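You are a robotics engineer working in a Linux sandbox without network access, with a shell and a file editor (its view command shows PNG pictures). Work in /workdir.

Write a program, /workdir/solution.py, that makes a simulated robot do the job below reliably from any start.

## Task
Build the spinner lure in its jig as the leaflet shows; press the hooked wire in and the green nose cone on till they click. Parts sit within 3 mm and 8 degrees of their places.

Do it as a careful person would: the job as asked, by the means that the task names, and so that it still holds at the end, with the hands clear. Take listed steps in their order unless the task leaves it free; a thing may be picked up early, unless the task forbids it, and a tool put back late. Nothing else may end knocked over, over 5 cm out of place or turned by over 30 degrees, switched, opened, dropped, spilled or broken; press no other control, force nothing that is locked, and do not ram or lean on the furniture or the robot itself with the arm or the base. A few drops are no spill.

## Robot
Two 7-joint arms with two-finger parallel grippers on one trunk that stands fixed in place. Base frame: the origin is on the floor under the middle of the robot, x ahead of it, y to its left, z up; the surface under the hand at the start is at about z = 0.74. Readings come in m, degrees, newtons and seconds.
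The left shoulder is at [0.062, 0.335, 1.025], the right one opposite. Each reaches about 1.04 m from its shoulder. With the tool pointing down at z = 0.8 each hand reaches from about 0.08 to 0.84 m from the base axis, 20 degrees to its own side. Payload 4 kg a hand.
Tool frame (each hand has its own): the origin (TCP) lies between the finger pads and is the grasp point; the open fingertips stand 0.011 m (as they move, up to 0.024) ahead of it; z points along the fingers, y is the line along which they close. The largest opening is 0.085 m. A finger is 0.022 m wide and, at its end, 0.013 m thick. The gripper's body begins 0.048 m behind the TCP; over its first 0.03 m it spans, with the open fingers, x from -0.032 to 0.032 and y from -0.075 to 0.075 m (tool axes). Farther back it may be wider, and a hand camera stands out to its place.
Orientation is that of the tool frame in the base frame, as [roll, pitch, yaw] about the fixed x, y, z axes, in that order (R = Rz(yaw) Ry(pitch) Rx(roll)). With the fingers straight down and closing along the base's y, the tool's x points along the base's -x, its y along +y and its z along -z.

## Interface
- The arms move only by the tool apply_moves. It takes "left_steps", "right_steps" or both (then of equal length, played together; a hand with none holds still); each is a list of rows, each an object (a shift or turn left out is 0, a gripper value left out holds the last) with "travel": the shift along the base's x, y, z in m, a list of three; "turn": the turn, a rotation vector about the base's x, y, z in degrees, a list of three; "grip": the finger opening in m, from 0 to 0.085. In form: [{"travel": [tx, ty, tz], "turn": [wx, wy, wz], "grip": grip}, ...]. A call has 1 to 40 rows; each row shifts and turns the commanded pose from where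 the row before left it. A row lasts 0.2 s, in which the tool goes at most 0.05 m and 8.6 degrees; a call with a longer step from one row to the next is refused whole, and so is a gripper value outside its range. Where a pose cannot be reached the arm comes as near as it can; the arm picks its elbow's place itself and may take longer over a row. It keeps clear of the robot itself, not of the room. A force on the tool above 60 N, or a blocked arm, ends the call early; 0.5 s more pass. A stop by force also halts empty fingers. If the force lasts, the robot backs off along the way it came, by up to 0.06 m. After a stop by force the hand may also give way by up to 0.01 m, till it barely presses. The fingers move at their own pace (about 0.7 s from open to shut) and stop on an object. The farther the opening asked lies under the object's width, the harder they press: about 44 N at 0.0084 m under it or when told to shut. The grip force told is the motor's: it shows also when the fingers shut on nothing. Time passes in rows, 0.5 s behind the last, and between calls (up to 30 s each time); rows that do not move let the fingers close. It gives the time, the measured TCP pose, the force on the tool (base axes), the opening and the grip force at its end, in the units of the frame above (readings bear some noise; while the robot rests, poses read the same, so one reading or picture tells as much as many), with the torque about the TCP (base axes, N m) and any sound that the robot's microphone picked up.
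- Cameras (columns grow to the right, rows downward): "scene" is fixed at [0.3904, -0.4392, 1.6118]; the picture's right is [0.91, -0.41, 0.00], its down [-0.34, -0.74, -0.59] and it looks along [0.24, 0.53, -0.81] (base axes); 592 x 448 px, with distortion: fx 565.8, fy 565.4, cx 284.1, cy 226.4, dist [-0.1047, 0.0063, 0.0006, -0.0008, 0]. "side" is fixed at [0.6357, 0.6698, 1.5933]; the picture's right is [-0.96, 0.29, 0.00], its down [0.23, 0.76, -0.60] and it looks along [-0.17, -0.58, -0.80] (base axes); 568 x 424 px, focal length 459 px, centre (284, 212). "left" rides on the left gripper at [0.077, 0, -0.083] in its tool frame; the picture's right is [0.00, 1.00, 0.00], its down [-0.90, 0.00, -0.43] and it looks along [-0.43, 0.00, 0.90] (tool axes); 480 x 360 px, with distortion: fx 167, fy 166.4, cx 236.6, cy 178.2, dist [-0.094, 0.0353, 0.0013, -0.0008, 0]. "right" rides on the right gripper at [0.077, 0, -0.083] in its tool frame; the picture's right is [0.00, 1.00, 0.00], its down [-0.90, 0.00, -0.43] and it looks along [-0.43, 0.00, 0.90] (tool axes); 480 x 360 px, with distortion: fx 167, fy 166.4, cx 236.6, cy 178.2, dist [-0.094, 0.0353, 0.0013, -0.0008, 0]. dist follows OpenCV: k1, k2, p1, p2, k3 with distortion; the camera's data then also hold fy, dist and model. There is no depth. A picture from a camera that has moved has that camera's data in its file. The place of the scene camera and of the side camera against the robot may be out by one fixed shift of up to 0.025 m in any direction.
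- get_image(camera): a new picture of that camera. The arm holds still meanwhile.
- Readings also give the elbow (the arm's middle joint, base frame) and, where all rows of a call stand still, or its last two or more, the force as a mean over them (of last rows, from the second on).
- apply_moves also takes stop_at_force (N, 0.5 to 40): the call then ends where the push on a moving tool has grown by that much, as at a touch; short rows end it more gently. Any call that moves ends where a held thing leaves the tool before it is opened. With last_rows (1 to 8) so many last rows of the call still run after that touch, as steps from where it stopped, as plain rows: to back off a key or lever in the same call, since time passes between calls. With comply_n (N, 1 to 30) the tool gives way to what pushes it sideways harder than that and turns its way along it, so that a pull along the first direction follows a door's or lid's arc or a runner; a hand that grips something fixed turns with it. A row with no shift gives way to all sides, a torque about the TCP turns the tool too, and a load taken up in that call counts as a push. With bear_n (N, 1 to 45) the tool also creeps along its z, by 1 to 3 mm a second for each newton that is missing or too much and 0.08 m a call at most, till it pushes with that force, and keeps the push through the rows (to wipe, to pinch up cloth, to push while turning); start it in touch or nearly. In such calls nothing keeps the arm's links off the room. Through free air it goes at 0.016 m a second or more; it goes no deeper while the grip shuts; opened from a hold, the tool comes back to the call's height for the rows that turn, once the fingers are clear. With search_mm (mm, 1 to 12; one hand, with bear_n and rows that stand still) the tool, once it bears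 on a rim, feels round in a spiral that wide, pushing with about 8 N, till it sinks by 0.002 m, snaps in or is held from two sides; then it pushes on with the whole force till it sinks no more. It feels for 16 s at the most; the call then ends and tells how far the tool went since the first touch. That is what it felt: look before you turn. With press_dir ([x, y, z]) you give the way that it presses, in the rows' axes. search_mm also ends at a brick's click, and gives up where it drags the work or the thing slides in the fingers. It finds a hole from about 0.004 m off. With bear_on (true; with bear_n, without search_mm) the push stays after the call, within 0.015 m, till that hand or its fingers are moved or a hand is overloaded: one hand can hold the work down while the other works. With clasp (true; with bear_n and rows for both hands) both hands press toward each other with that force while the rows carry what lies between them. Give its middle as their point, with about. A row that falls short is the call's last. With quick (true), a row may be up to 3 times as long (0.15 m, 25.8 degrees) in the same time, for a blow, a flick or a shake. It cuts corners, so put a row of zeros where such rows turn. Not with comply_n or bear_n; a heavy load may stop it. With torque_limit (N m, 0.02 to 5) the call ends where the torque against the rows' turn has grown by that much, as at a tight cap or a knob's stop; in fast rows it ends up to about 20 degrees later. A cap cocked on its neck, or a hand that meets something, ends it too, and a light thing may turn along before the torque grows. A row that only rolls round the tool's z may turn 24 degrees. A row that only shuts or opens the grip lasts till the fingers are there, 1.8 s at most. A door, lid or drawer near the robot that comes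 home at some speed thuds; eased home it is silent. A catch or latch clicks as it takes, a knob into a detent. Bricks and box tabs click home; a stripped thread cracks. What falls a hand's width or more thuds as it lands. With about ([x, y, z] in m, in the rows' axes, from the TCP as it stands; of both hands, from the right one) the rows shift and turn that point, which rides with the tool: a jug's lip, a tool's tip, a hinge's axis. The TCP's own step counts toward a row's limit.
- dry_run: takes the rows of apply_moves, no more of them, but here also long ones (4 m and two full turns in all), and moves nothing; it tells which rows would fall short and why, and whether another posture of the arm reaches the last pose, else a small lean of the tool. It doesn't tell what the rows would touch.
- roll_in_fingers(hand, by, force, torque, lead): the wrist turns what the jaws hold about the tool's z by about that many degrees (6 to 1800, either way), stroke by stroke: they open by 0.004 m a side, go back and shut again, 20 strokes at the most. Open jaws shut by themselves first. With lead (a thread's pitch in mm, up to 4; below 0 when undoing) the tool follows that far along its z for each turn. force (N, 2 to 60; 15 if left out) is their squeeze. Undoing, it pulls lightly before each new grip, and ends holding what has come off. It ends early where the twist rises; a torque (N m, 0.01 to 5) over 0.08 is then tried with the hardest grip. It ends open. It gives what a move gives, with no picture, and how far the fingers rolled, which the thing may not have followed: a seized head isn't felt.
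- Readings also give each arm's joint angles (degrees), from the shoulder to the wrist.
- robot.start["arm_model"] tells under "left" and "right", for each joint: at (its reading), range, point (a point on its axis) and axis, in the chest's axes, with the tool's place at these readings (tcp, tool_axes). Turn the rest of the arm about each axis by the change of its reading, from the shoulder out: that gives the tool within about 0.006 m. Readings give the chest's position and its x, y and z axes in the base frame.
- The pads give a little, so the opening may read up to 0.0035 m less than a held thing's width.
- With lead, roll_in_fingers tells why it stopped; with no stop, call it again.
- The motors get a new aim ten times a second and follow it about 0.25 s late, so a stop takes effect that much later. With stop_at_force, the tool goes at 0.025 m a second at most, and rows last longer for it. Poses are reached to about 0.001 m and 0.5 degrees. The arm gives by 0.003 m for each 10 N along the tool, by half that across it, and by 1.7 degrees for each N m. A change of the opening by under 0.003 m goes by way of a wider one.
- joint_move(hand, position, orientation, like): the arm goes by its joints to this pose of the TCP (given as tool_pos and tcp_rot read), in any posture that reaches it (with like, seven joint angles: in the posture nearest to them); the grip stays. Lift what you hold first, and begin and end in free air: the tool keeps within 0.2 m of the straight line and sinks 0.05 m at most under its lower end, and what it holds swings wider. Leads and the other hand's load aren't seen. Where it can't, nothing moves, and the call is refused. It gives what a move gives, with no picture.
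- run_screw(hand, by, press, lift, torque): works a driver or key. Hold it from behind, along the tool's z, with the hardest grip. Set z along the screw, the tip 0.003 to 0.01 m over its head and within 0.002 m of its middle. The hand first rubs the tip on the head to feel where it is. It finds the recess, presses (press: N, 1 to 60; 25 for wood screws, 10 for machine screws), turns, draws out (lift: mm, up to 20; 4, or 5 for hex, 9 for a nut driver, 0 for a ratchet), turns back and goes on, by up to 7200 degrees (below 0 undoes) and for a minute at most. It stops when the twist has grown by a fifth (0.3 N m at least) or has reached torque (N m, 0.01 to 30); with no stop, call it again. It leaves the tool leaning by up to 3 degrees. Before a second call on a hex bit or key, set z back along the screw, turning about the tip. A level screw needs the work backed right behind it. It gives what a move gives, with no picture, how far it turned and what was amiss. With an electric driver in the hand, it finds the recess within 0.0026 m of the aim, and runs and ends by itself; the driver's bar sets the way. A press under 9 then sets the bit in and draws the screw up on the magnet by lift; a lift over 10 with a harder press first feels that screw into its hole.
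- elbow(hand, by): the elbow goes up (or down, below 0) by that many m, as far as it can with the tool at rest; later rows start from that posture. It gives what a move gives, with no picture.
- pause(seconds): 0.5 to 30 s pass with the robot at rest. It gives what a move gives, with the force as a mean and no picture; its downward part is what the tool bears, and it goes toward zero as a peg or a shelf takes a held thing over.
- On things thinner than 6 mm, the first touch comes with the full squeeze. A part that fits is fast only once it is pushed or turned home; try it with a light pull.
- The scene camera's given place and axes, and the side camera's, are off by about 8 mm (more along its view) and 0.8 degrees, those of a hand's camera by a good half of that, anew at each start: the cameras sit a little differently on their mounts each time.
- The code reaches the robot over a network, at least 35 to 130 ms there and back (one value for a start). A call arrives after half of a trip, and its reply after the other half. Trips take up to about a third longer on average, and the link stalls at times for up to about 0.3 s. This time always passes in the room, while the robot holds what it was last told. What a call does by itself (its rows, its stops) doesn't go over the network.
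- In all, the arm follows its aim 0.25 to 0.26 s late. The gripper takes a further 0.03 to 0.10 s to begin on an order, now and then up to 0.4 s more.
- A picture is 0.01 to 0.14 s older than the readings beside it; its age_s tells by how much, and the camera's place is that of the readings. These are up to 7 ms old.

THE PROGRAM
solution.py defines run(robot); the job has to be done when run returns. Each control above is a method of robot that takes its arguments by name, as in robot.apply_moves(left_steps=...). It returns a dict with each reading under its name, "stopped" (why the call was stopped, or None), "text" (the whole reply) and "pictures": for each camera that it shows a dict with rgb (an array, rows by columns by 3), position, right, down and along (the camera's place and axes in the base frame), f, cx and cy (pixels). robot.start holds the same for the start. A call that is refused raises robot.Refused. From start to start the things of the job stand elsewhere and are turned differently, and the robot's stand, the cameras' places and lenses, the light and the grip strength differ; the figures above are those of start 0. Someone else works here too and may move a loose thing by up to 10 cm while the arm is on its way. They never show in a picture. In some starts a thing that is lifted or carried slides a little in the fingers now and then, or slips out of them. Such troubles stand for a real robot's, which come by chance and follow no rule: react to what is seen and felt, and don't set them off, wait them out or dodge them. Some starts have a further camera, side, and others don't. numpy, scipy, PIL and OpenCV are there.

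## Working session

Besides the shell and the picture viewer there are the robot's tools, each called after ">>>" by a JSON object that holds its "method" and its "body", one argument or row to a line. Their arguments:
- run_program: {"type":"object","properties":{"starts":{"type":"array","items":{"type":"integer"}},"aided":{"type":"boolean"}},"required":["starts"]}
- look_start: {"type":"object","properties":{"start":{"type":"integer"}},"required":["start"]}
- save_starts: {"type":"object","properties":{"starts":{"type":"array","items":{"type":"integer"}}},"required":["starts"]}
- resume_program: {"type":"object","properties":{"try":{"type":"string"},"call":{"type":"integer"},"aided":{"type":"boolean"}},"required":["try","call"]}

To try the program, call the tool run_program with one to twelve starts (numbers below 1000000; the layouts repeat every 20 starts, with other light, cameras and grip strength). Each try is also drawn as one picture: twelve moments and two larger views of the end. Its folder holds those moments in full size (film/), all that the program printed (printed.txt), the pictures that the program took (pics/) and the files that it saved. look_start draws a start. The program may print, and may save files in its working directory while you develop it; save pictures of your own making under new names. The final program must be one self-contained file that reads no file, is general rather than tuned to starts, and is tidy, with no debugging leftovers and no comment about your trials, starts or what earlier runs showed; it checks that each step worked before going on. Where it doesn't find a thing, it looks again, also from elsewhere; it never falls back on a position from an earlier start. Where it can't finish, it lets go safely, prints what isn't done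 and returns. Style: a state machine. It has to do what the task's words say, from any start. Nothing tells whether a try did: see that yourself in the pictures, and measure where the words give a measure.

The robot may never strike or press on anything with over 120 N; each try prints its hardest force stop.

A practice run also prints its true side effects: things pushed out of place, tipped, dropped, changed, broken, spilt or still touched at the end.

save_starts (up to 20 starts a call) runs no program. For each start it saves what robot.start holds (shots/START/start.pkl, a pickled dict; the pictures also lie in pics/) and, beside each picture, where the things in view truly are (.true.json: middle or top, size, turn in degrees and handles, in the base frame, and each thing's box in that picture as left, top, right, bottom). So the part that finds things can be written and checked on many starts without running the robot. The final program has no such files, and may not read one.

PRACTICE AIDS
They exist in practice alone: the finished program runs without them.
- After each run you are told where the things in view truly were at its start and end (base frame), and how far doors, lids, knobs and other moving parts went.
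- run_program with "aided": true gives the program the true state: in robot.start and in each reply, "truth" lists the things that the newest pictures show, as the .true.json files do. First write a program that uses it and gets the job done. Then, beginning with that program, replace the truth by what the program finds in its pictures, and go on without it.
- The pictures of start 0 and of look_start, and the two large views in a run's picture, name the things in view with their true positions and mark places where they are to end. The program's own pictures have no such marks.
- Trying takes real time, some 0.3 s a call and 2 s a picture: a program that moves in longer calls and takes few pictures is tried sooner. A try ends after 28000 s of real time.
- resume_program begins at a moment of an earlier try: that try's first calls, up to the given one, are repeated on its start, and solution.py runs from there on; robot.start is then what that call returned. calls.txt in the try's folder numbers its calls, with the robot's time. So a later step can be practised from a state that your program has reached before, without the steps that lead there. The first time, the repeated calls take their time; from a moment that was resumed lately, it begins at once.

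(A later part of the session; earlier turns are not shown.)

View /workdir/v/a.png

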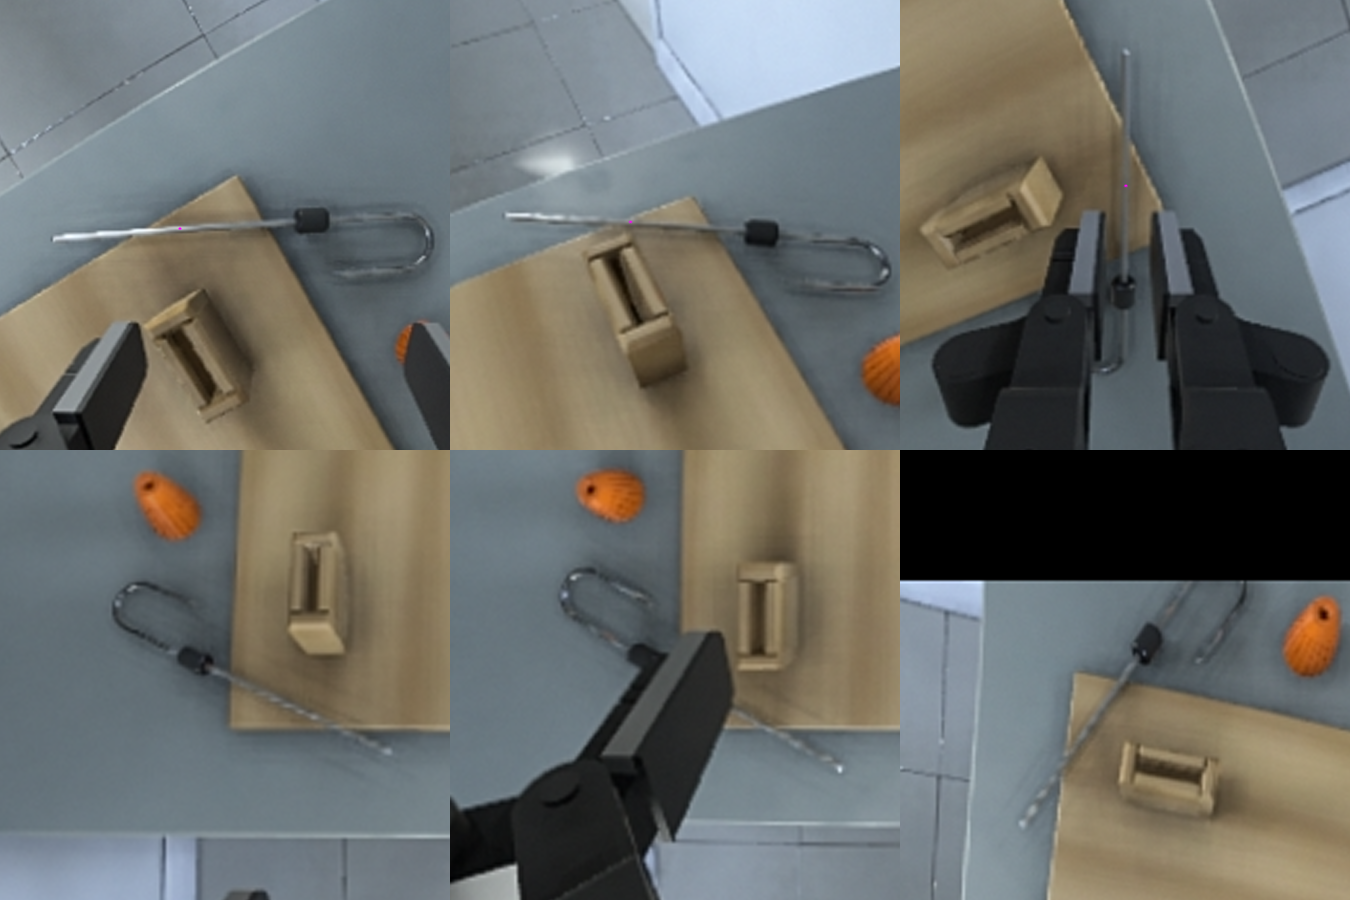

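```bash
cd /workdir/dev; wc -l *.py; cat a_base.py b_motion.py
```

```text
   121 a_base.py
   399 b_motion.py
   200 c_view.py
   191 d_fixed.py
    28 e1.py
    30 e2.py
    19 e3.py
    24 e4.py
    66 e5.py
    47 e6.py
    19 e7.py
   166 e_wire.py
   138 f_parts.py
   115 g_propeller.py
    69 k_grasp.py
   218 l_things.py
   495 m_job.py
    14 mont.py
    82 off.py
   107 xdev.py
    95 xjob.py
    72 xlib.py
  2715 total
import copy
import itertools

import numpy as np
import cv2
from scipy import ndimage
from scipy.optimize import least_squares
from scipy.spatial.transform import Rotation

MM = 0.001
EX, EY, UP = np.eye(3)


class Trouble(Exception):
    """A step did not work; the state machine decides how to go on."""


class NoWay(Trouble):
    """An arm has no free way to a pose, and has not moved."""


# ------------------------------------------------------------------ geometry

def unit(v):
    v = np.asarray(v, float)
    return v / np.maximum(np.linalg.norm(v, axis=-1, keepdims=True), 1e-12)


def norm(v):
    return np.linalg.norm(v, axis=-1)


def turn(axis, degrees):
    return Rotation.from_rotvec(unit(axis) * np.radians(degrees)).as_matrix()


def rotvec(v):
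    return cv2.Rodrigues(np.asarray(v, float))[0]


def turn_between(start, end):
    """The rotation vector, in degrees, that takes one orientation to another."""
    return Rotation.from_matrix(end @ start.T).as_rotvec(degrees=True)


def angle(a, b):
    return np.degrees(np.arccos(np.clip(np.sum(unit(a) * unit(b), -1), -1, 1)))


def swing(a, b):
    """The smallest rotation that takes direction a to direction b."""
    axis = np.cross(a, b)
    return turn(axis if norm(axis) > 1e-9 else across(a), angle(a, b))


def across(v):
    return unit(np.cross(v, EX if abs(unit(v)[0]) < 0.8 else EY))


def level(heading):
    return np.array([np.cos(np.radians(heading)), np.sin(np.radians(heading)), 0.0])


def bearing(heading, slant):
    """The direction that leans from straight up toward a heading."""
    return level(heading) * np.sin(np.radians(slant)) + UP * np.cos(np.radians(slant))


def heading_of(v):
    return np.degrees(np.arctan2(v[1], v[0]))


def frame(z, x):
    """Axes with this z, and with x as near as may be to the one given."""
    z = unit(z)
    y = unit(np.cross(z, x))
    return np.column_stack([np.cross(y, z), y, z])


def leaning(heading, tilt):
    """Tool axes with the fingers leaning toward a heading and the camera on that side."""
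    return turn(UP, heading) @ turn(EY, -tilt) @ np.diag([1.0, -1.0, -1.0])


class Pose:
    def __init__(self, p, R=None):
        self.p = np.array(p, float)
        self.R = np.eye(3) if R is None else np.array(R, float)

    def __matmul__(self, other):
        return Pose(self.out(other.p), self.R @ other.R)

    def inv(self):
        return Pose(-self.p @ self.R, self.R.T)

    def out(self, points):
        return np.asarray(points) @ self.R.T + self.p

    def into(self, points):
        return (np.asarray(points) - self.p) @ self.R

    def moved(self, shift):
        return Pose(self.p + shift, self.R)

    def nudged(self, step):
        """Shifted and turned about its own origin, both along the outer axes."""
        return Pose(self.p + step[:3], rotvec(step[3:6]) @ self.R)

    @property
    def x(self):
        return self.R[:, 0]

    @property
    def y(self):
        return self.R[:, 1]

    @property
    def z(self):
        return self.R[:, 2]


# ---------------------------------------------------------------- kinematics

WIDEST = 0.085
LENS, LENS_DIP = Pose([0.077, 0, -0.083], frame([-0.43, 0, 0.903], EY)), 25.5
HAND_BALLS = np.array(
    [[0, y, -0.05, 0.027] for y in (-0.05, 0.05)]
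    + [[0, y, -0.072, 0.036] for y in (-0.02, 0.02)]
    + [[0, 0, z, 0.047] for z in (-0.11, -0.15, -0.19, -0.23, -0.27)]
    + [[0.079, 0, -0.092, 0.024], [0.055, 0, -0.115, 0.018], [-0.058, 0, -0.10, 0.025]]
    + [[0.058, y, -0.165, 0.028] for y in (-0.028, 0.028)])


def tip_reach(gap):
    """How far the fingertips stand ahead of the TCP at an opening."""
    return np.interp(gap, [0, 0.02, 0.04, 0.06, 0.085], [0.024, 0.0235, 0.022, 0.0185, 0.011])


def hand_balls(gap):
    """Balls (x, y, z, radius) in the tool frame that cover the hand, the first four its fingers' ends."""
    fingers = [[0, side * (gap / 2 + out), tip_reach(gap) - back, radius]
               for back, out, radius in ((0.009, 0.005, 0.012), (0.027, 0.006, 0.013), (0.052, 0.012, 0.018))
               for side in (-1, 1)]
    return np.vstack([fingers, HAND_BALLS])


def finger_boxes(gap):
    """The middles of both fingers' ends in the tool frame, and their half size."""
    return (np.array([[0, side * (gap / 2 + 0.0065), tip_reach(gap) - 0.02] for side in (-1, 1)]),
            np.array([0.011, 0.0065, 0.02]))


def spin(axis, angles):
    """Rotations by many angles (radians) about one axis."""
    k = np.cross(np.eye(3), axis)
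    angles = np.asarray(angles)[..., None, None]
    return np.eye(3) + np.sin(angles) * k + (1 - np.cos(angles)) * (k @ k)


def zyz(R, sign):
    return (np.arctan2(sign * R[..., 1, 2], sign * R[..., 0, 2]),
            sign * np.arccos(np.clip(R[..., 2, 2], -1, 1)),
            np.arctan2(sign * R[..., 2, 1], -sign * R[..., 2, 0]))


class Kinematics:
    """One arm: where its links are at given joint angles, and which angles reach a pose."""

    def __init__(self, model, chest):
        self.at = np.array(model["at"])
        self.low, self.high = np.array(model["range"]).T
        self.points = chest.out(model["point"])
        self.axes = unit(np.array(model["axis"]) @ chest.R.T)
        x, _, z = np.array(model["tool_axes"])
        self.tool = chest @ Pose(model["tcp"], frame(z, x))
        points, axes, tcp, R = (a[0] for a in self.forward(np.zeros(7)))
        self.signs = np.sign([a[2] if i % 2 == 0 else a[1] for i, a in enumerate(axes)])
        self.shoulder = np.array([*points[0, :2], points[1, 2]])
        self.upper, self.fore, self.hand = np.diff([*points[[1, 3, 5], 2], tcp[2]])
        self.upright = R

    def forward(self, q):
        q = np.atleast_2d(q)
        R, p = np.tile(np.eye(3), (len(q), 1, 1)), np.zeros((len(q), 3))
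        points, axes = [], []
        for point, axis, change in zip(self.points, self.axes, np.radians(q - self.at).T):
            points.append(R @ point + p)
            axes.append(R @ axis)
            R = R @ spin(axis, change)
            p = points[-1] - R @ point
        return np.stack(points, 1), np.stack(axes, 1), R @ self.tool.p + p, R @ self.tool.R

    def pose(self, q):
        _, _, p, R = self.forward(q)
        return Pose(p[0], R[0])

    def balls(self, q, carried):
        """Balls that cover the arm and what it carries, for each row of joint angles."""
        points, _, p, R = self.forward(q)
        links = [points[:, a] + t * (points[:, a + 2] - points[:, a])
                 for a in (1, 3) for t in (0.2, 0.4, 0.6, 0.8, 1.0)]
        centres = np.concatenate([p[:, None] + carried[:, :3] @ R.transpose(0, 2, 1), np.stack(links, 1)], 1)
        return centres, np.r_[carried[:, 3], np.full(len(links), 0.06)]

    def postures(self, pose):
        """Joint angles that about reach a pose, with a cost for each, the easiest first."""
        reach = pose.p - self.hand * pose.z - self.shoulder
        length = norm(reach)
        bend = (length ** 2 - self.upper ** 2 - self.fore ** 2) / (2 * self.upper * self.fore)
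        if not -0.75 < bend < 0.92:
            return np.zeros((0, 7)), np.zeros(0)
        bend = np.arccos(bend)
        swivel = np.arange(-80.0, 81.0, 8.0)
        along = (self.upper ** 2 - self.fore ** 2 + length ** 2) / (2 * length)
        raised = spin(unit(reach), np.radians(swivel)) @ frame(reach, UP)[:, 0]
        elbow = along * unit(reach) + np.sqrt(self.upper ** 2 - along ** 2) * raised
        hinge = unit(np.cross(elbow, reach))
        upper = np.stack([np.cross(hinge, unit(elbow)), hinge, unit(elbow)], -1)
        wrist = (upper @ spin(EY, bend)).transpose(0, 2, 1) @ pose.R @ self.upright.T
        q = np.vstack([np.stack([*zyz(upper, 1), np.full(len(swivel), bend), *zyz(wrist, sign)], -1)
                       for sign in (1, -1)])
        q = np.degrees(q) * self.signs
        margin = np.minimum(q - self.low, self.high - q)
        outward = -20 * np.sign(self.shoulder[1])
        cost = (np.sum(np.clip(1 - margin / 35, 0, None) ** 2, 1) * 3
                + 3 * np.clip(1 - np.abs(q[:, 5]) / 35, 0, None) ** 2
                + 2 * np.clip(1 - np.abs(q[:, 1]) / 20, 0, None) ** 2
                + ((np.tile(swivel, 2) - outward) / 60) ** 2)
        order = [i for i in np.argsort(cost) if margin[i].min() > 7]
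        return q[order], cost[order]

    def refined(self, q, pose):
        """The joint angles near q that reach the pose exactly, or None."""
        q = np.array(q, float)
        for _ in range(12):
            points, axes, p, R = (a[0] for a in self.forward(q))
            error = np.r_[pose.p - p, 0.3 * np.radians(turn_between(R, pose.R))]
            if norm(error) < 0.3 * MM:
                return q if np.all((q > self.low + 3) & (q < self.high - 3)) else None
            J = np.vstack([np.cross(axes, p - points).T, 0.3 * axes.T])
            q += np.degrees(J.T @ np.linalg.solve(J @ J.T + 1e-4 * np.eye(6), error))
        return None


# ------------------------------------------------------------------ obstacles

def box_distance(local, half):
    over = np.abs(local) - half
    return norm(np.maximum(over, 0)) + np.minimum(over.max(-1), 0)


def behind_box(eye, points, pose, half):
    """Which points a box hides from an eye."""
    start, way = pose.into(eye), (points - eye) @ pose.R + 1e-9
    ends = (-half - start) / way, (half - start) / way
    return np.maximum(np.minimum(*ends).max(-1), 0) < np.minimum(np.maximum(*ends).min(-1), 1)


def balls_at(pose, balls):
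    return np.column_stack([pose.out(balls[:, :3]), balls[:, 3]])


class Room:
    """What the arms have to keep clear of: the table, and boxes that stand on it."""

    def __init__(self, table_z):
        self.table_z = table_z
        self.boxes, self.screens = {}, {}

    def put(self, name, pose, size):
        self.boxes[name] = (pose, np.asarray(size) / 2)

    def distance(self, points, skip=()):
        least = points[..., 2] - self.table_z
        for name, (pose, half) in self.boxes.items():
            if name not in skip:
                least = np.minimum(least, box_distance(pose.into(points), half))
        return least

    def screen(self, name, pose, size):
        self.put(name, pose, size)
        self.screens[name] = self.boxes[name]


# --------------------------------------------------------------------- motion

class Arm:
    """One arm with its gripper: planned moves, straight moves and the latest readings."""

    def __init__(self, robot, side, room):
        start = robot.start
        self.robot, self.side, self.room, self.other = robot, side, room, None
        chest = Pose(start["chest position"], np.array(start["chest axes"]).T)
        self.kin = Kinematics(start["arm_model"][side], chest)
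        self.thing, self.held, self.width = None, None, 0
        self.lens, self.open_view, self.sounds = LENS, None, []
        self.read(start)
        self.aim = self.pose

    def read(self, reply):
        side = self.side
        self.reply = reply
        self.sounds.append(str(reply.get("heard")))
        self.pose = Pose(reply[side + "_tool_pos"],
                         Rotation.from_euler("xyz", reply[side + "_tcp_rot"], degrees=True).as_matrix())
        self.q = np.array(reply[side + "_joint angles"])
        self.gap = reply[side + "_finger_gap"]
        self.force = np.array(reply[side + "_wrist_force"])
        return reply

    def imagined(self, q, gap):
        """This arm, with empty fingers, at other joint angles."""
        arm = copy.copy(self)
        arm.q, arm.gap, arm.thing = q, gap, None
        return arm

    def hold(self, thing, pose):
        """Note that the hand has a thing, which is now at this pose."""
        self.thing, self.held = thing, self.pose.inv() @ pose

    @property
    def load(self):
        """Where the held thing is."""
        return self.pose @ self.held

    def tool_for(self, pose):
        """The tool's pose that puts the held thing at a pose."""
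        return pose @ self.held.inv()

    def balls(self, q, gap=None):
        carried = [] if self.thing is None else [balls_at(self.held, self.thing.balls[::3])]
        return self.kin.balls(q, np.vstack([hand_balls(self.gap if gap is None else gap), *carried]))

    def shape(self):
        """Balls that cover this arm where it now is, and boxes for its fingers' ends."""
        centres, radii = self.kin.balls(self.q, hand_balls(self.gap)[4:])
        middles, half = finger_boxes(self.gap)
        return (np.column_stack([centres[0] + self.pose.p - self.kin.pose(self.q).p, radii]),
                [(self.pose @ Pose(middle), half + 1.2 * MM) for middle in middles])

    def clearance(self, q, gap=None, reaching=False):
        """The room left round the arm at each row of joint angles; reaching, it may go in among the parts."""
        centres, radii = self.balls(q, gap)
        others, other_radii = self.other.balls(self.other.q)
        to_arm = (norm(centres[:, :, None] - others[0]) - other_radii).min(-1) - 0.01
        to_post = np.minimum(norm(centres[..., :2] - [-0.02, 0]),
                             norm(centres[..., :2] - self.kin.shoulder[:2]) + (centres[..., 2] > 1.0)) - 0.06
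        to_room = self.room.distance(centres, ("parts",) if reaching else ())
        return (np.minimum(to_room, np.minimum(to_arm, to_post)) - radii)[:, 4 * reaching:].min(-1)

    def posture(self, pose, margin=0.008, near=None, gap=None):
        """The easiest free posture for a pose, and its cost; (None, inf) where there is none."""
        options, costs = self.kin.postures(pose)
        if near is not None and len(options):
            costs = costs + norm(options - near) / 120
        for i in np.argsort(costs)[:12]:
            q = self.kin.refined(options[i], pose)
            if q is not None and self.clearance(q, gap=gap)[0] > margin:
                return q, costs[i]
        return None, np.inf

    def way_is_free(self, start, end):
        steps = np.linspace(0, 1, 3 + int(np.abs(end - start).max() / 2))
        q = start + steps[:, None] * (end - start)
        free = self.clearance(q)
        tcp = self.kin.forward(q)[2]
        needed = np.minimum(free[0] + 0.1 * norm(tcp - tcp[0]), free[-1] + 0.1 * norm(tcp - tcp[-1])) - 0.003
        return bool(np.all(free > np.minimum(needed, 0.025)))

    def route(self, goal):
        """Joint angles to pass through on a free way to the goal."""
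        if self.way_is_free(self.q, goal):
            return [goal]

        def raised(q, rise):
            pose = self.kin.pose(q)
            inward = unit((self.kin.shoulder - pose.p) * [1, 1, 0])
            return self.kin.refined(q, pose.moved(rise * (UP + 0.4 * inward)))

        for rise in (0.04, 0.08, 0.14, 0.22):
            first, last = raised(self.q, rise), raised(goal, rise)
            for stops in ([raised((self.q + goal) / 2, rise)], [first], [last], [first, last]):
                if all(q is not None for q in stops) and self.route_is_free([*stops, goal]):
                    return [*stops, goal]
        random = np.random.default_rng(0)
        ends = [raised(q, 0.08) for q in (self.q, goal)]
        first, last = ([] if q is None else [q] for q in ends)
        for _ in range(150):
            via = self.q + random.uniform(0.2, 0.8) * (goal - self.q) + random.normal(0, 25, 7)
            via = np.clip(via, self.kin.low + 15, self.kin.high - 15)
            if self.clearance(via)[0] > 0.03 and self.route_is_free([*first, via, *last, goal]):
                return [*first, via, *last, goal]
        raise NoWay(f"the {self.side} arm has no free way")

    def route_is_free(self, stops):
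        return all(self.way_is_free(a, b) for a, b in zip([self.q, *stops], stops))

    def go(self, pose, q=None):
        """Go to a pose by the joints, along a way that is free."""
        if q is None:
            q, _ = self.posture(pose, near=self.q)
        if q is None:
            raise NoWay(f"the {self.side} arm does not reach {np.round(pose.p, 3)}")
        stops = self.route(q)
        for stop in stops:
            self.joint_leg(stop, pose if stop is stops[-1] else self.kin.pose(stop))

    def joint_leg(self, q, pose, depth=0):
        """One joint move, halved where the tool would stray far from a straight line."""
        tcp = self.kin.forward(self.q + np.linspace(0, 1, 9)[:, None] * (q - self.q))[2]
        strays = norm(tcp - np.linspace(tcp[0], tcp[-1], 9)).max() > 0.15
        sinks = tcp[:, 2].min() < min(tcp[0, 2], tcp[-1, 2]) - 0.035
        if depth >= 3 or not (strays or sinks):
            try:
                reply = self.read(self.robot.joint_move(
                    hand=self.side, position=pose.p.tolist(), like=q.tolist(),
                    orientation=Rotation.from_matrix(pose.R).as_euler("xyz", degrees=True).tolist()))
                self.aim = self.pose if reply["stopped"] else pose
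                if norm(self.pose.p - pose.p) > 0.01:
                    raise Trouble(f"the {self.side} arm was stopped: {reply['stopped']}")
                return
            except self.robot.Refused as refusal:
                if depth >= 3:
                    raise Trouble(f"the {self.side} arm's move was refused: {refusal}")
        middle = (self.q + q) / 2
        self.joint_leg(middle, self.kin.pose(middle), depth + 1)
        self.joint_leg(q, pose, depth + 1)

    def rows(self, rows, **options):
        try:
            return self.read(self.robot.apply_moves(**{self.side + "_steps": rows}, **options))
        except self.robot.Refused as refusal:
            raise Trouble(f"the {self.side} arm's move was refused: {refusal}")

    def line(self, pose, step=0.03, **options):
        """Go straight to a pose. Tells whether the move was stopped on the way."""
        shift, rotation = pose.p - self.aim.p, turn_between(self.aim.R, pose.R)
        count = int(min(40, max(1, np.ceil(norm(shift) / step), np.ceil(norm(rotation) / 6))))
        reply = self.rows([{"travel": (shift / count).tolist(), "turn": (rotation / count).tolist()}] * count,
                          **options)
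        arrived = not reply["stopped"] and norm(self.pose.p - pose.p) < 0.012
        self.aim = pose if arrived else self.pose
        return not arrived

    def shift(self, by, step=0.03, **options):
        return self.line(self.aim.moved(by), step, **options)

    def settle(self, pose, within=0.4 * MM, tries=4):
        """Correct the aim till the tool is measured to be at a pose."""
        for _ in range(tries):
            rotation = turn_between(self.pose.R, pose.R)
            if norm(pose.p - self.pose.p) < within and norm(rotation) < 0.6:
                return
            self.line(self.aim.nudged([*(pose.p - self.pose.p), *np.radians(rotation) * (norm(rotation) > 0.3)]))

    def grip(self, opening):
        self.rows([{"grip": float(np.clip(opening, 0, WIDEST))}])

    def take(self, thing, pose, width):
        """Shut the fingers on a thing of this width, which is at this pose."""
        self.grip(0)
        self.hold(thing, pose)
        self.width = self.gap
        if not max(width - 0.004, 0.0008) < self.gap < width + 0.004:
            raise Trouble(f"the {self.side} hand has no proper hold of the {thing.name}")

    def has_hold(self):
        return self.thing is not None and self.gap > max(0.0008, 0.5 * self.width)

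    def check_hold(self):
        if not self.has_hold():
            raise Trouble(f"the {self.thing.name} has left the {self.side} hand")

    def release(self, opening):
        self.grip(opening)
        self.thing = None

    def rise(self):
        """Go straight up till the hand is well clear of the room."""
        for _ in range(5):
            centres, radii = self.balls(self.q)
            if (self.room.distance(centres) - radii).min() > 0.015 or self.shift(0.03 * UP, stop_at_force=6):
                return

    def look(self):
        view = View(self.robot.get_image(camera=self.side)["pictures"][self.side], self)
        if self.open_view is None:
            self.open_view = view
        return view

    def look_at(self, points, distances, headings, slants, rises=(5, 18, -8)):
        """A list with a picture of some points, empty where the arm can take none.

        The camera looks toward a heading, a slant off straight down, and has the first point
        a rise above the picture's middle. What is listed first is preferred.
        """
        if self.gap < WIDEST - 0.004:
            self.grip(WIDEST)
        points, hand, options = np.atleast_2d(points), hand_balls(WIDEST), []
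        for ranked in itertools.product(*map(enumerate, (distances, headings, slants, rises))):
            ranks, (distance, heading, slant, rise) = zip(*ranked)
            axes = leaning(heading, slant + LENS_DIP - rise)
            tool = Pose(points[0] + distance * bearing(heading + 180, slant) - axes @ self.lens.p, axes)
            free = self.room.distance(tool.out(hand[:, :3])) - hand[:, 3]
            if free.min() > 0.01 and self.open_view.from_tool(tool).sees(points, 8).all():
                postures, costs = self.kin.postures(tool)
                if len(costs):
                    options.append(((costs + norm(postures - self.q) / 120).min()
                                    + np.dot(ranks, [1, 0.5 * (len(headings) < 9), 0.8, 0.2]), tool))
        for _, tool in sorted(options, key=lambda option: option[0])[:40]:
            q, _ = self.posture(tool, 0.01, self.q)
            if q is not None:
                try:
                    self.go(tool, q)
                except NoWay:
                    continue
                return [self.look()]
        return []
```

```bash
cd /workdir/dev; cat m_job.py
```

```text
# -------------------------------------------------------------------- the job

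TABLE_Z = 0.74
WIRE_IN_JIG = Pose([0, BEND, 0.024], frame(UP, -EY))
HOVER = 0.015
MOST_SETBACKS = 12


def seat_of(part):
    """A part's place on the finished lure, in the wire's frame."""
    below = PARTS[:PARTS.index(part)]
    return Pose([0, 0, COLLAR_HALF + 0.001 + 2 * sum(other.half for other in below) + part.half])


def about(heading, spread=25):
    return [heading, heading - spread, heading + spread]


class Builder:
    """The job as a state machine: each state is a method that returns the next, or None at the end."""

    def __init__(self, robot):
        self.room = Room(TABLE_Z)
        self.arms = self.left, self.right = Arm(robot, "left", self.room), Arm(robot, "right", self.room)
        self.left.other, self.right.other = self.right, self.left
        self.todo, self.places, self.setbacks = [WIRE, *PARTS], {}, 0
        self.board = self.jig = self.wire = self.ground = None
        self.cone_clicked = False
        self.views = {arm: [] for arm in self.arms}

    @property
    def thing(self):
        return self.todo[0]

    def run(self):
        state = self.find_workplace
        while state is not None:
            try:
                state = state()
            except Trouble as trouble:
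                print(f"Setback: {trouble}.")
                state = None if state in (self.give_up, self.finish) else self.again(self.recover)

    def again(self, state):
        """A state that repeats some work, as long as there have not been too many such."""
        self.setbacks += 1
        return state if self.setbacks <= MOST_SETBACKS else self.give_up

    # -- states that find things

    def find_workplace(self):
        """Look over the table from high up for the leaflets, the parts board and the jig."""
        self.room.put("low things", Pose([0.7, 0, TABLE_Z]), [1.1, 2.4, 0.14])
        self.room.put("tall things", Pose([0.9, 0, TABLE_Z]), [0.6, 2.4, 0.56])
        for arm in self.arms:
            if arm.open_view is None:
                self.views[arm].append(arm.look())
        for x, y, z in ((0.45, 0.3, 1.12), (0.38, 0.2, 1.05), (0.42, 0.45, 1.15)):
            for arm, side in zip(self.arms, (1, -1)):
                arm.go(Pose([x, side * y, z], leaning(-90 * side, 25)))
                self.views[arm].append(arm.look())
            views = self.views[self.left] + self.views[self.right]
            board, jig, leaflets = find_board(views, TABLE_Z), find_jig(views, TABLE_Z), find_leaflets(views, TABLE_Z)
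            if board and jig and leaflets:
                break
        else:
            raise Trouble("the board, the jig or the leaflet is not to be seen")
        self.board, self.room.boxes = board, {}
        self.note_jig(jig)
        self.room.put("parts", Pose([0.55, 0, TABLE_Z]), [0.8, 2.4, 0.08])
        for number, leaflet in enumerate(leaflets):
            self.room.screen(f"leaflet {number}", leaflet @ Pose(LEAFLET_LEAN @ (LEAFLET_SIZE * [0.5, 0, 0.5]), LEAFLET_LEAN),
                             LEAFLET_SIZE + 0.012)
        return self.calibrate_hands

    def calibrate_hands(self):
        """Find from the board's edges how each hand's camera sits."""
        middle = self.board.p
        self.park(self.left)
        for offset, heading, slants in ((-0.13, 135, (0, 12)), (-0.1, 85, (32, 22)), (-0.15, 45, (8, 0))):
            self.views[self.right] += self.right.look_at(middle + offset * EY, (0.23, 0.27), about(heading, 15), slants, (10,))
        self.park(self.right)
        views = self.scan()
        self.views[self.left] += views
        for arm in (self.right, self.left):
            board, misfit = calibrate(arm, self.views[arm], self.board)
            if misfit > 0.6:
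                raise Trouble(f"the {arm.side} camera does not show the board's edges plainly")
        self.board = board
        self.room.put("board", board.moved(-BOARD_SIZE[2] / 2 * UP), BOARD_SIZE + 0.001)
        self.room.put("holder", find_holder(views, board), HOLDER_SIZE + 0.002)
        self.ground = Ground(board, self.jig, TABLE_Z)
        self.note_places(views, self.todo)
        return self.locate

    def locate(self):
        """Look closely at the next thing where it was last seen."""
        if self.thing not in self.places:
            return self.search
        guess = self.places[self.thing]
        pose = self.thing.fit(self.thing.inspect(self.left, guess, self.ground), guess, self.ground)
        if pose is None:
            return self.search
        self.places[self.thing] = pose
        return self.pick

    def search(self):
        """Look for the next thing round its last place, then all over the table."""
        thing, last = self.thing, self.places.pop(self.thing, None)
        if last is not None:
            self.note_places([view for heading in (-90, -20, 50) for view in self.left.look_at(
                [*last.p[:2], TABLE_Z], (0.24, 0.28), about(heading), (15, 5, 25), (15,))], [thing])
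        if thing not in self.places:
            views = self.scan()
            self.note_places(views, self.todo)
            if thing not in self.places:
                self.note_places(views + self.scan_wider(), [thing])
        if thing not in self.places:
            self.setbacks += 3
            raise Trouble(f"the {thing.name} is not to be seen")
        return self.again(self.locate)

    # -- states that take things

    def pick(self):
        """Take the next thing with the left hand, in a way that serves for fitting it."""
        thing, pose = self.thing, self.places[self.thing]
        plan = self.handing_plan if thing is WIRE else self.threading_plan
        grasp = reachable(self.left, thing.grasps(self.room, pose, self.neighbours()), 12,
                          lambda grasp: plan(thing.gripped(grasp.pose.inv() @ pose))[0])
        if grasp is None:
            return self.set_aside
        self.take(grasp)
        return self.hand_over if thing is WIRE else self.thread

    def set_aside(self):
        """Carry a thing that lies awkwardly to a free place on the board."""
        grasp = reachable(self.left, self.thing.rough_grasps(self.room, self.places[self.thing], self.neighbours()), 20)
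        if grasp is None:
            raise Trouble(f"the fingers have no way to the {self.thing.name}")
        self.take(grasp)
        self.lay_down(self.left)
        return self.again(self.locate)

    def hand_over(self):
        """The right hand takes the wire by its tip, along its shaft."""
        left, right = self.arms
        _, offer, left_q, hold, right_q = self.handing_plan(left.held)
        if offer is None:
            raise Trouble("the hands cannot meet")
        left.go(left.tool_for(offer), left_q)
        right.grip(0.025)
        right.go((offer @ hold).moved(0.05 * offer.z), right_q)
        wire = self.refit_load(left, [left.look(), right.look()])
        goal = wire @ hold
        right.settle(goal.moved(0.04 * wire.z))
        try:
            if right.shift(-0.04 * wire.z, 0.004, stop_at_force=4):
                raise Trouble("the right hand met something on its way to the wire")
            right.settle(goal)
            right.take(WIRE, wire, 2 * WIRE_RADIUS)
        except Trouble:
            right.release(0.025)
            right.shift(0.05 * wire.z)
            raise
        left.release(left.gap + 0.024)
        left.shift(-0.06 * left.pose.z)
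        self.park(left, 0.0)
        return self.insert

    # -- states that build

    def insert(self):
        """Stand the wire in the jig's slot and press it in till it clicks."""
        left, right = self.arms
        depth = -WIRE_FOOT - WIRE_IN_JIG.p[2]
        for attempt in range(4):
            hover = (self.jig @ WIRE_IN_JIG).moved((depth + HOVER) * UP)
            if attempt == 0:
                right.go(right.tool_for(hover.moved(0.012 * UP)))
            right.settle(right.tool_for(hover))
            points = np.vstack([hover.out([[BEND, 0, -0.05], [0, 0, 0.04]]), self.jig.p])
            views = [view for side in (40, -40)
                     for view in left.look_at(points, (0.16, 0.19), about(heading_of(hover.x) + side, 12), (55, 45))]
            self.refit_load(right, [right.look(), *views])
            if not self.refit_jig(views):
                continue
            seated = self.jig @ WIRE_IN_JIG
            right.settle(right.tool_for(seated.moved((depth + 0.003) * UP)))
            right.sounds.clear()
            if not right.shift(-0.012 * UP, 0.001, stop_at_force=4):
                right.shift((seated.p[2] + 0.004 - right.load.p[2]) * UP, 0.002, stop_at_force=7)
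            right.check_hold()
            if right.load.p[2] < seated.p[2] + 0.008 and self.press(right, 16):
                right.release(0.02)
                right.shift(0.06 * UP)
                self.note_wire(seated)
                return self.next_thing
            right.shift((hover.p[2] - right.load.p[2]) * UP, 0.005)
        raise Trouble("the wire does not click into the jig")

    def thread(self):
        """Bring the part over the wire's tip and slide it down to its place."""
        part, left = self.thing, self.left
        _, turned, q = self.threading_plan(left.held)
        if turned is None:
            raise Trouble(f"the {part.name} cannot be brought over the wire")

        def over_tip(height, aside=(0, 0)):
            return left.tool_for(self.wire @ Pose([*aside, WIRE_TIP + height + part.half], turned))

        left.go(over_tip(2 * HOVER), q)
        for aside in np.array([(0, 0), (0, 0), (1, 0), (-1, 0), (0, 1), (0, -1)]) * 1.3 * MM:
            left.settle(over_tip(HOVER))
            left.check_hold()
            views = self.watch(heading_of(left.pose.z) + 180)
            self.refit_wire(views)
            self.refit_load(left, views + [left.look()])
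            left.settle(over_tip(0.003, aside), 0.3 * MM)
            left.sounds.clear()
            left.shift(-0.009 * UP, 0.001, stop_at_force=3.5)
            left.check_hold()
            if self.wire.into(left.load.p)[2] - part.half < WIRE_TIP - 0.0035:
                return self.press_cone if part is PARTS[-1] else self.slide_down
            left.line(over_tip(HOVER))
        raise Trouble(f"the {part.name} does not go onto the wire")

    def slide_down(self):
        """Lower the threaded part along the wire, and let it go."""
        left, seat = self.left, self.wire @ seat_of(self.thing)
        left.shift((seat.p[2] + 0.0015 - left.load.p[2]) * UP, 0.004, stop_at_force=3.5)
        self.let_go_at_wire()
        return self.check

    def press_cone(self):
        """Press the cone onto the wire's tip till it clicks."""
        self.cone_clicked = self.press(self.left, 18)
        self.let_go_at_wire()
        return self.check

    def tamp_cone(self):
        """Press on the cone's top with shut fingers."""
        left, top = self.left, self.wire.out(seat_of(self.thing).p + (self.thing.half + 0.006) * UP)
        left.rise()
        left.grip(0)
        left.go(Pose(top + (tip_reach(0) + 0.04) * UP, leaning(heading_of(self.wire.x), 0)))
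        left.settle(left.aim.moved(-0.025 * UP))
        left.sounds.clear()
        left.shift(-0.014 * UP, 0.001, stop_at_force=4)
        self.cone_clicked = self.press(left, 25)
        left.shift(0.05 * UP)
        if not self.cone_clicked:
            raise Trouble("the cone does not click")
        return self.check

    def check(self):
        """See that the part sits in its place on the wire."""
        part = self.thing
        pose = self.seated(part, [self.right.look(), self.left.look()])
        if pose is None:
            self.park(self.left, 0.0)
            views = self.watch(90)
            self.refit_wire(views)
            pose = self.seated(part, views)
        if pose is None:
            return self.search
        return self.tamp_cone if part is PARTS[-1] and not self.cone_clicked else self.next_thing

    def next_thing(self):
        print(f"The {self.thing.name} is in place.")
        self.places.pop(self.todo.pop(0), None)
        self.setbacks = 0
        self.left.rise()
        self.park(self.right)
        return self.locate if self.todo else self.finish

    # -- states that recover and end

    def recover(self):
        """Lay down what the hands hold, and take up the job again."""
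        self.free_hands()
        if self.ground is None:
            return self.calibrate_hands if self.board else self.find_workplace
        self.park(self.right)
        if not self.todo:
            return self.finish
        last = self.places.get(self.thing)
        return self.check if self.wire and last and norm((last.p - self.wire.p)[:2]) < 0.02 else self.locate

    def give_up(self):
        print("Not done: " + ", ".join(f"fitting the {thing.name}" for thing in self.todo) + ".")
        self.free_hands()

    def finish(self):
        print("The lure is built.")
        self.park(self.left)

    # -- what is known of the room

    def note_jig(self, jig):
        self.jig = jig
        self.room.put("plate", jig.moved((PLATE_SIZE[2] / 2 - JIG_HEIGHT) * UP), PLATE_SIZE + 0.002)
        self.room.put("block", jig.moved(-JIG_HEIGHT / 2 * UP), [0.03, 0.06, JIG_HEIGHT])

    def note_wire(self, wire):
        self.wire = wire
        self.note_jig(wire @ WIRE_IN_JIG.inv())
        self.room.put("lure", wire.moved(0.045 * UP), [0.06, 0.028, 0.14])

    def note_places(self, views, things):
        for thing in things:
            pose = thing.find(views, self.ground)
            if pose is not None:
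                self.places[thing] = pose

    def neighbours(self):
        """Balls that cover the other loose things."""
        return np.vstack([np.zeros((0, 4))] + [balls_at(pose, thing.balls) for thing, pose in self.places.items()
                                               if thing is not self.thing])

    def refit_jig(self, views):
        """Measure the jig's place anew. Tells whether it was about where it had been."""
        jig, seen = fit_jig(views, self.jig, 0.005)
        if seen < 0.8:
            jig = find_jig(views, TABLE_Z)
        if jig is None:
            raise Trouble("the jig is not to be seen")
        stayed = norm(jig.p - self.jig.p) < 0.012
        self.note_jig(jig)
        return stayed

    def refit_wire(self, views):
        """Measure the place of the wire that stands in the jig anew."""
        self.refit_jig(views)
        wire, seen = fit_shaft(views, self.jig @ WIRE_IN_JIG, seat_of(self.thing).p[2] - self.thing.half + 0.002)
        self.note_wire(wire)

    def refit_load(self, arm, views):
        """Measure anew how a hand holds its thing, and give the thing's pose."""
        arm.check_hold()
        pose = arm.thing.fit_held(views, arm.load, arm.pose)
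        if pose is None:
            raise Trouble(f"the {arm.thing.name} is not to be seen in the {arm.side} hand")
        arm.hold(arm.thing, pose)
        return pose

    def seated(self, part, views):
        """The part's pose if the pictures show it in its place on the wire, else None."""
        seat = self.wire @ seat_of(part)
        pose = part.fit_held(views, seat)
        return pose if pose and norm((pose.p - seat.p) * [1, 1, 0.5]) < 0.004 else None

    # -- looking

    def scan(self):
        """Pictures of the board and of the table round it."""
        stops = ((0.13, -90, 17), (0, -90, 17), (-0.15, -90, 17), (-0.08, -25, 25), (0.08, 10, 0))
        return [view for offset, heading, slant in stops for view in self.left.look_at(
            self.board.p + offset * EY, (0.26, 0.3), about(heading, 12), (slant, slant / 2), (15,))]

    def scan_wider(self):
        """Pictures of the table round the jig and far from the board."""
        spots = [self.jig.p + shift for shift in ([0.12, 0.05, 0], [-0.12, 0.05, 0], [0, -0.12, 0])]
        spots += [self.board.p + [x, y, 0] for x in (-0.17, 0.2) for y in (-0.12, 0.15)]
        return [view for spot in spots for view in self.left.look_at(
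            [*spot[:2], TABLE_Z], (0.26, 0.3), ALL_ROUND, (10, 25), (15,))]

    def watch(self, heading):
        """Two pictures of the wire's tip by the right hand, from either side of a heading."""
        points = self.wire.out([[0, 0, WIRE_TIP], [0, 0, WIRE_TIP + 0.045], [0, 0, -0.04]])
        return [view for side in (38, -38)
                for view in self.right.look_at(points, (0.17, 0.2), about(heading + side, 12), (60, 50), (12, 22))]

    # -- plans

    def handing_plan(self, held):
        """How to hand over a wire that is held like this: cost, wire pose, left posture, right hold and posture."""
        best = (np.inf, None, None, None, None)
        for heading, slant in itertools.product(about(-90), (45, 35, 55)):
            offer = Pose(self.jig.p + [0, 0.09, 0.085], frame(bearing(heading, slant), UP) @ frame(UP, -held.R[2]).T)
            left, right = self.left.imagined(self.left.q, 0.012), self.right.imagined(self.right.q, 0.025)
            left.q, cost = left.posture(offer @ held.inv())
            if left.q is None or cost > best[0]:
                continue
            right.other = left
            for way in (1, -1):
                hold = Pose([0, 0, WIRE_TIP - 0.008], frame(-UP, way * EX))
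                q, more = right.posture((offer @ hold).moved(0.05 * offer.z), 0.005)
                near = None if q is None else right.kin.refined(q, offer @ hold)
                if near is not None and right.clearance(near, reaching=True)[0] > -0.008 and cost + more < best[0]:
                    best = (cost + more, offer, left.q, hold, q)
        return best

    def threading_plan(self, held):
        """How to thread a part that is held like this: cost, the part's axes on the wire, and the posture."""
        part, best = self.thing, (np.inf, None, None)
        lean = heading_of(self.wire.x) + heading_of(held.R[2])
        for yaw in (0, 180) if part.keyed else [heading - lean for heading in about(-90)]:
            turned = turn(UP, yaw)
            tool = self.wire @ Pose([0, 0, WIRE_TIP + 2 * HOVER + part.half], turned) @ held.inv()
            q, cost = self.left.posture(tool, 0.004, gap=part.width)
            cost += (angle(level(lean + yaw), -EY) / 40) ** 2
            if cost < best[0]:
                best = (cost, turned, q)
        return best

    # -- moves

    def park(self, arm, beyond=0.25):
        """Take a hand out of the other's way, to its own side of the workplace."""
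        side, y = (1, self.board.p[1]) if arm is self.left else (-1, self.jig.p[1])
        for x, z in ((0.38, 1.0), (0.33, 1.08), (0.45, 1.12)):
            pose = Pose([x, y + side * beyond, z], leaning(-70 * side, 20))
            q, _ = arm.posture(pose, 0.02, arm.q)
            if q is not None:
                return arm.go(pose, q)

    def take(self, grasp):
        """Come down on the next thing with the left hand, grip it, lift it and see how it is held."""
        thing, arm, pose = self.thing, self.left, self.places[self.thing]
        arm.grip(grasp.opening)
        arm.go(grasp.above, grasp.q)
        seen = thing.fit_held([arm.look()], pose)
        if seen is None or norm(seen.p - pose.p) > 0.004:
            raise Trouble(f"the {thing.name} no longer lies where it was seen")
        stopped = arm.line(grasp.pose.moved(0.012 * UP), 0.005, stop_at_force=4)
        if not stopped:
            arm.settle(grasp.pose.moved(0.012 * UP))
            arm.shift(-0.012 * UP, 0.003, stop_at_force=3.5)
        if norm(arm.pose.p - grasp.pose.p) > 0.0025:
            raise Trouble(f"the fingers met something over the {thing.name}")
        arm.take(thing, arm.pose @ thing.gripped(arm.pose.inv() @ pose), grasp.width)
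        arm.shift(0.05 * UP)
        self.refit_load(arm, [arm.look()])

    def press(self, arm, most):
        """Press down in small steps till there is a click, and take the push off again. Tells whether there was."""
        for _ in range(24):
            if "snap" in arm.sounds or arm.force[2] > most:
                break
            arm.shift(-0.001 * UP)
        arm.shift((arm.pose.p[2] - arm.aim.p[2]) * UP)
        return "snap" in arm.sounds

    def let_go_at_wire(self):
        """Open the left hand and draw it back from the wire."""
        arm = self.left
        back = -level(heading_of(arm.pose.z))
        self.places[arm.thing] = arm.load
        arm.release(arm.gap + 0.016)
        arm.shift(0.03 * back + 0.012 * UP, 0.01)
        arm.shift(0.035 * back + 0.03 * UP)

    def free_hands(self):
        for arm in self.arms:
            if arm.thing is not None:
                self.places[arm.thing] = arm.load
            if arm.thing is not None and not arm.has_hold():
                arm.release(arm.width + 0.012)
            arm.rise()
        for arm in self.arms:
            if arm.thing is not None:
                self.lay_down(arm)

    def lay_down(self, arm):
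        """Put the held thing on the freest place of the board, as near as may be to how it should lie."""
        thing = arm.thing
        spots = self.board.out(level_grid((-0.06, -0.11), (0.061, 0.05), 0, 0.02).reshape(-1, 3))
        others = np.vstack([self.neighbours()[:, :3], self.room.boxes["holder"][0].p])
        spot = spots[norm(spots[:, None] - others).min(1).argmax()]
        if arm is self.right:
            self.park(self.left)
        options = []
        for heading, tilt in itertools.product(ALL_ROUND, range(-70, 71, 10)):
            tool = Pose([0, 0, 0], leaning(heading, tilt))
            balls = balls_at(tool @ arm.held, thing.balls)
            foot = (balls[:, 2] - balls[:, 3]).min()
            lowest = min(foot, tool.out(finger_points(arm.gap + 0.012))[:, 2].min() - 0.001)
            tool = tool.moved(spot - [*balls[:, :2].mean(0), lowest - 0.045])
            options.append((thing.unrest((tool @ arm.held).R) / 10 + 300 * (foot - lowest) + abs(tilt) / 40, tool))
        for _, tool in sorted(options, key=lambda option: option[0]):
            q, cost = arm.posture(tool, 0.002, arm.q)
            low = None if q is None else arm.kin.refined(q, tool.moved(-0.045 * UP))
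            if cost < 5 and low is not None and arm.imagined(low, arm.gap).clearance(low, reaching=True)[0] > 0.002:
                arm.go(tool, q)
                arm.shift(-0.035 * UP, 0.005, stop_at_force=4)
                arm.shift(-0.011 * UP, 0.002, stop_at_force=2.5)
                self.places[thing] = arm.load
                arm.release(arm.gap + 0.012)
                return arm.rise()
        raise Trouble(f"there is no way to lay the {thing.name} down")


def run(robot):
    Builder(robot).run()
```

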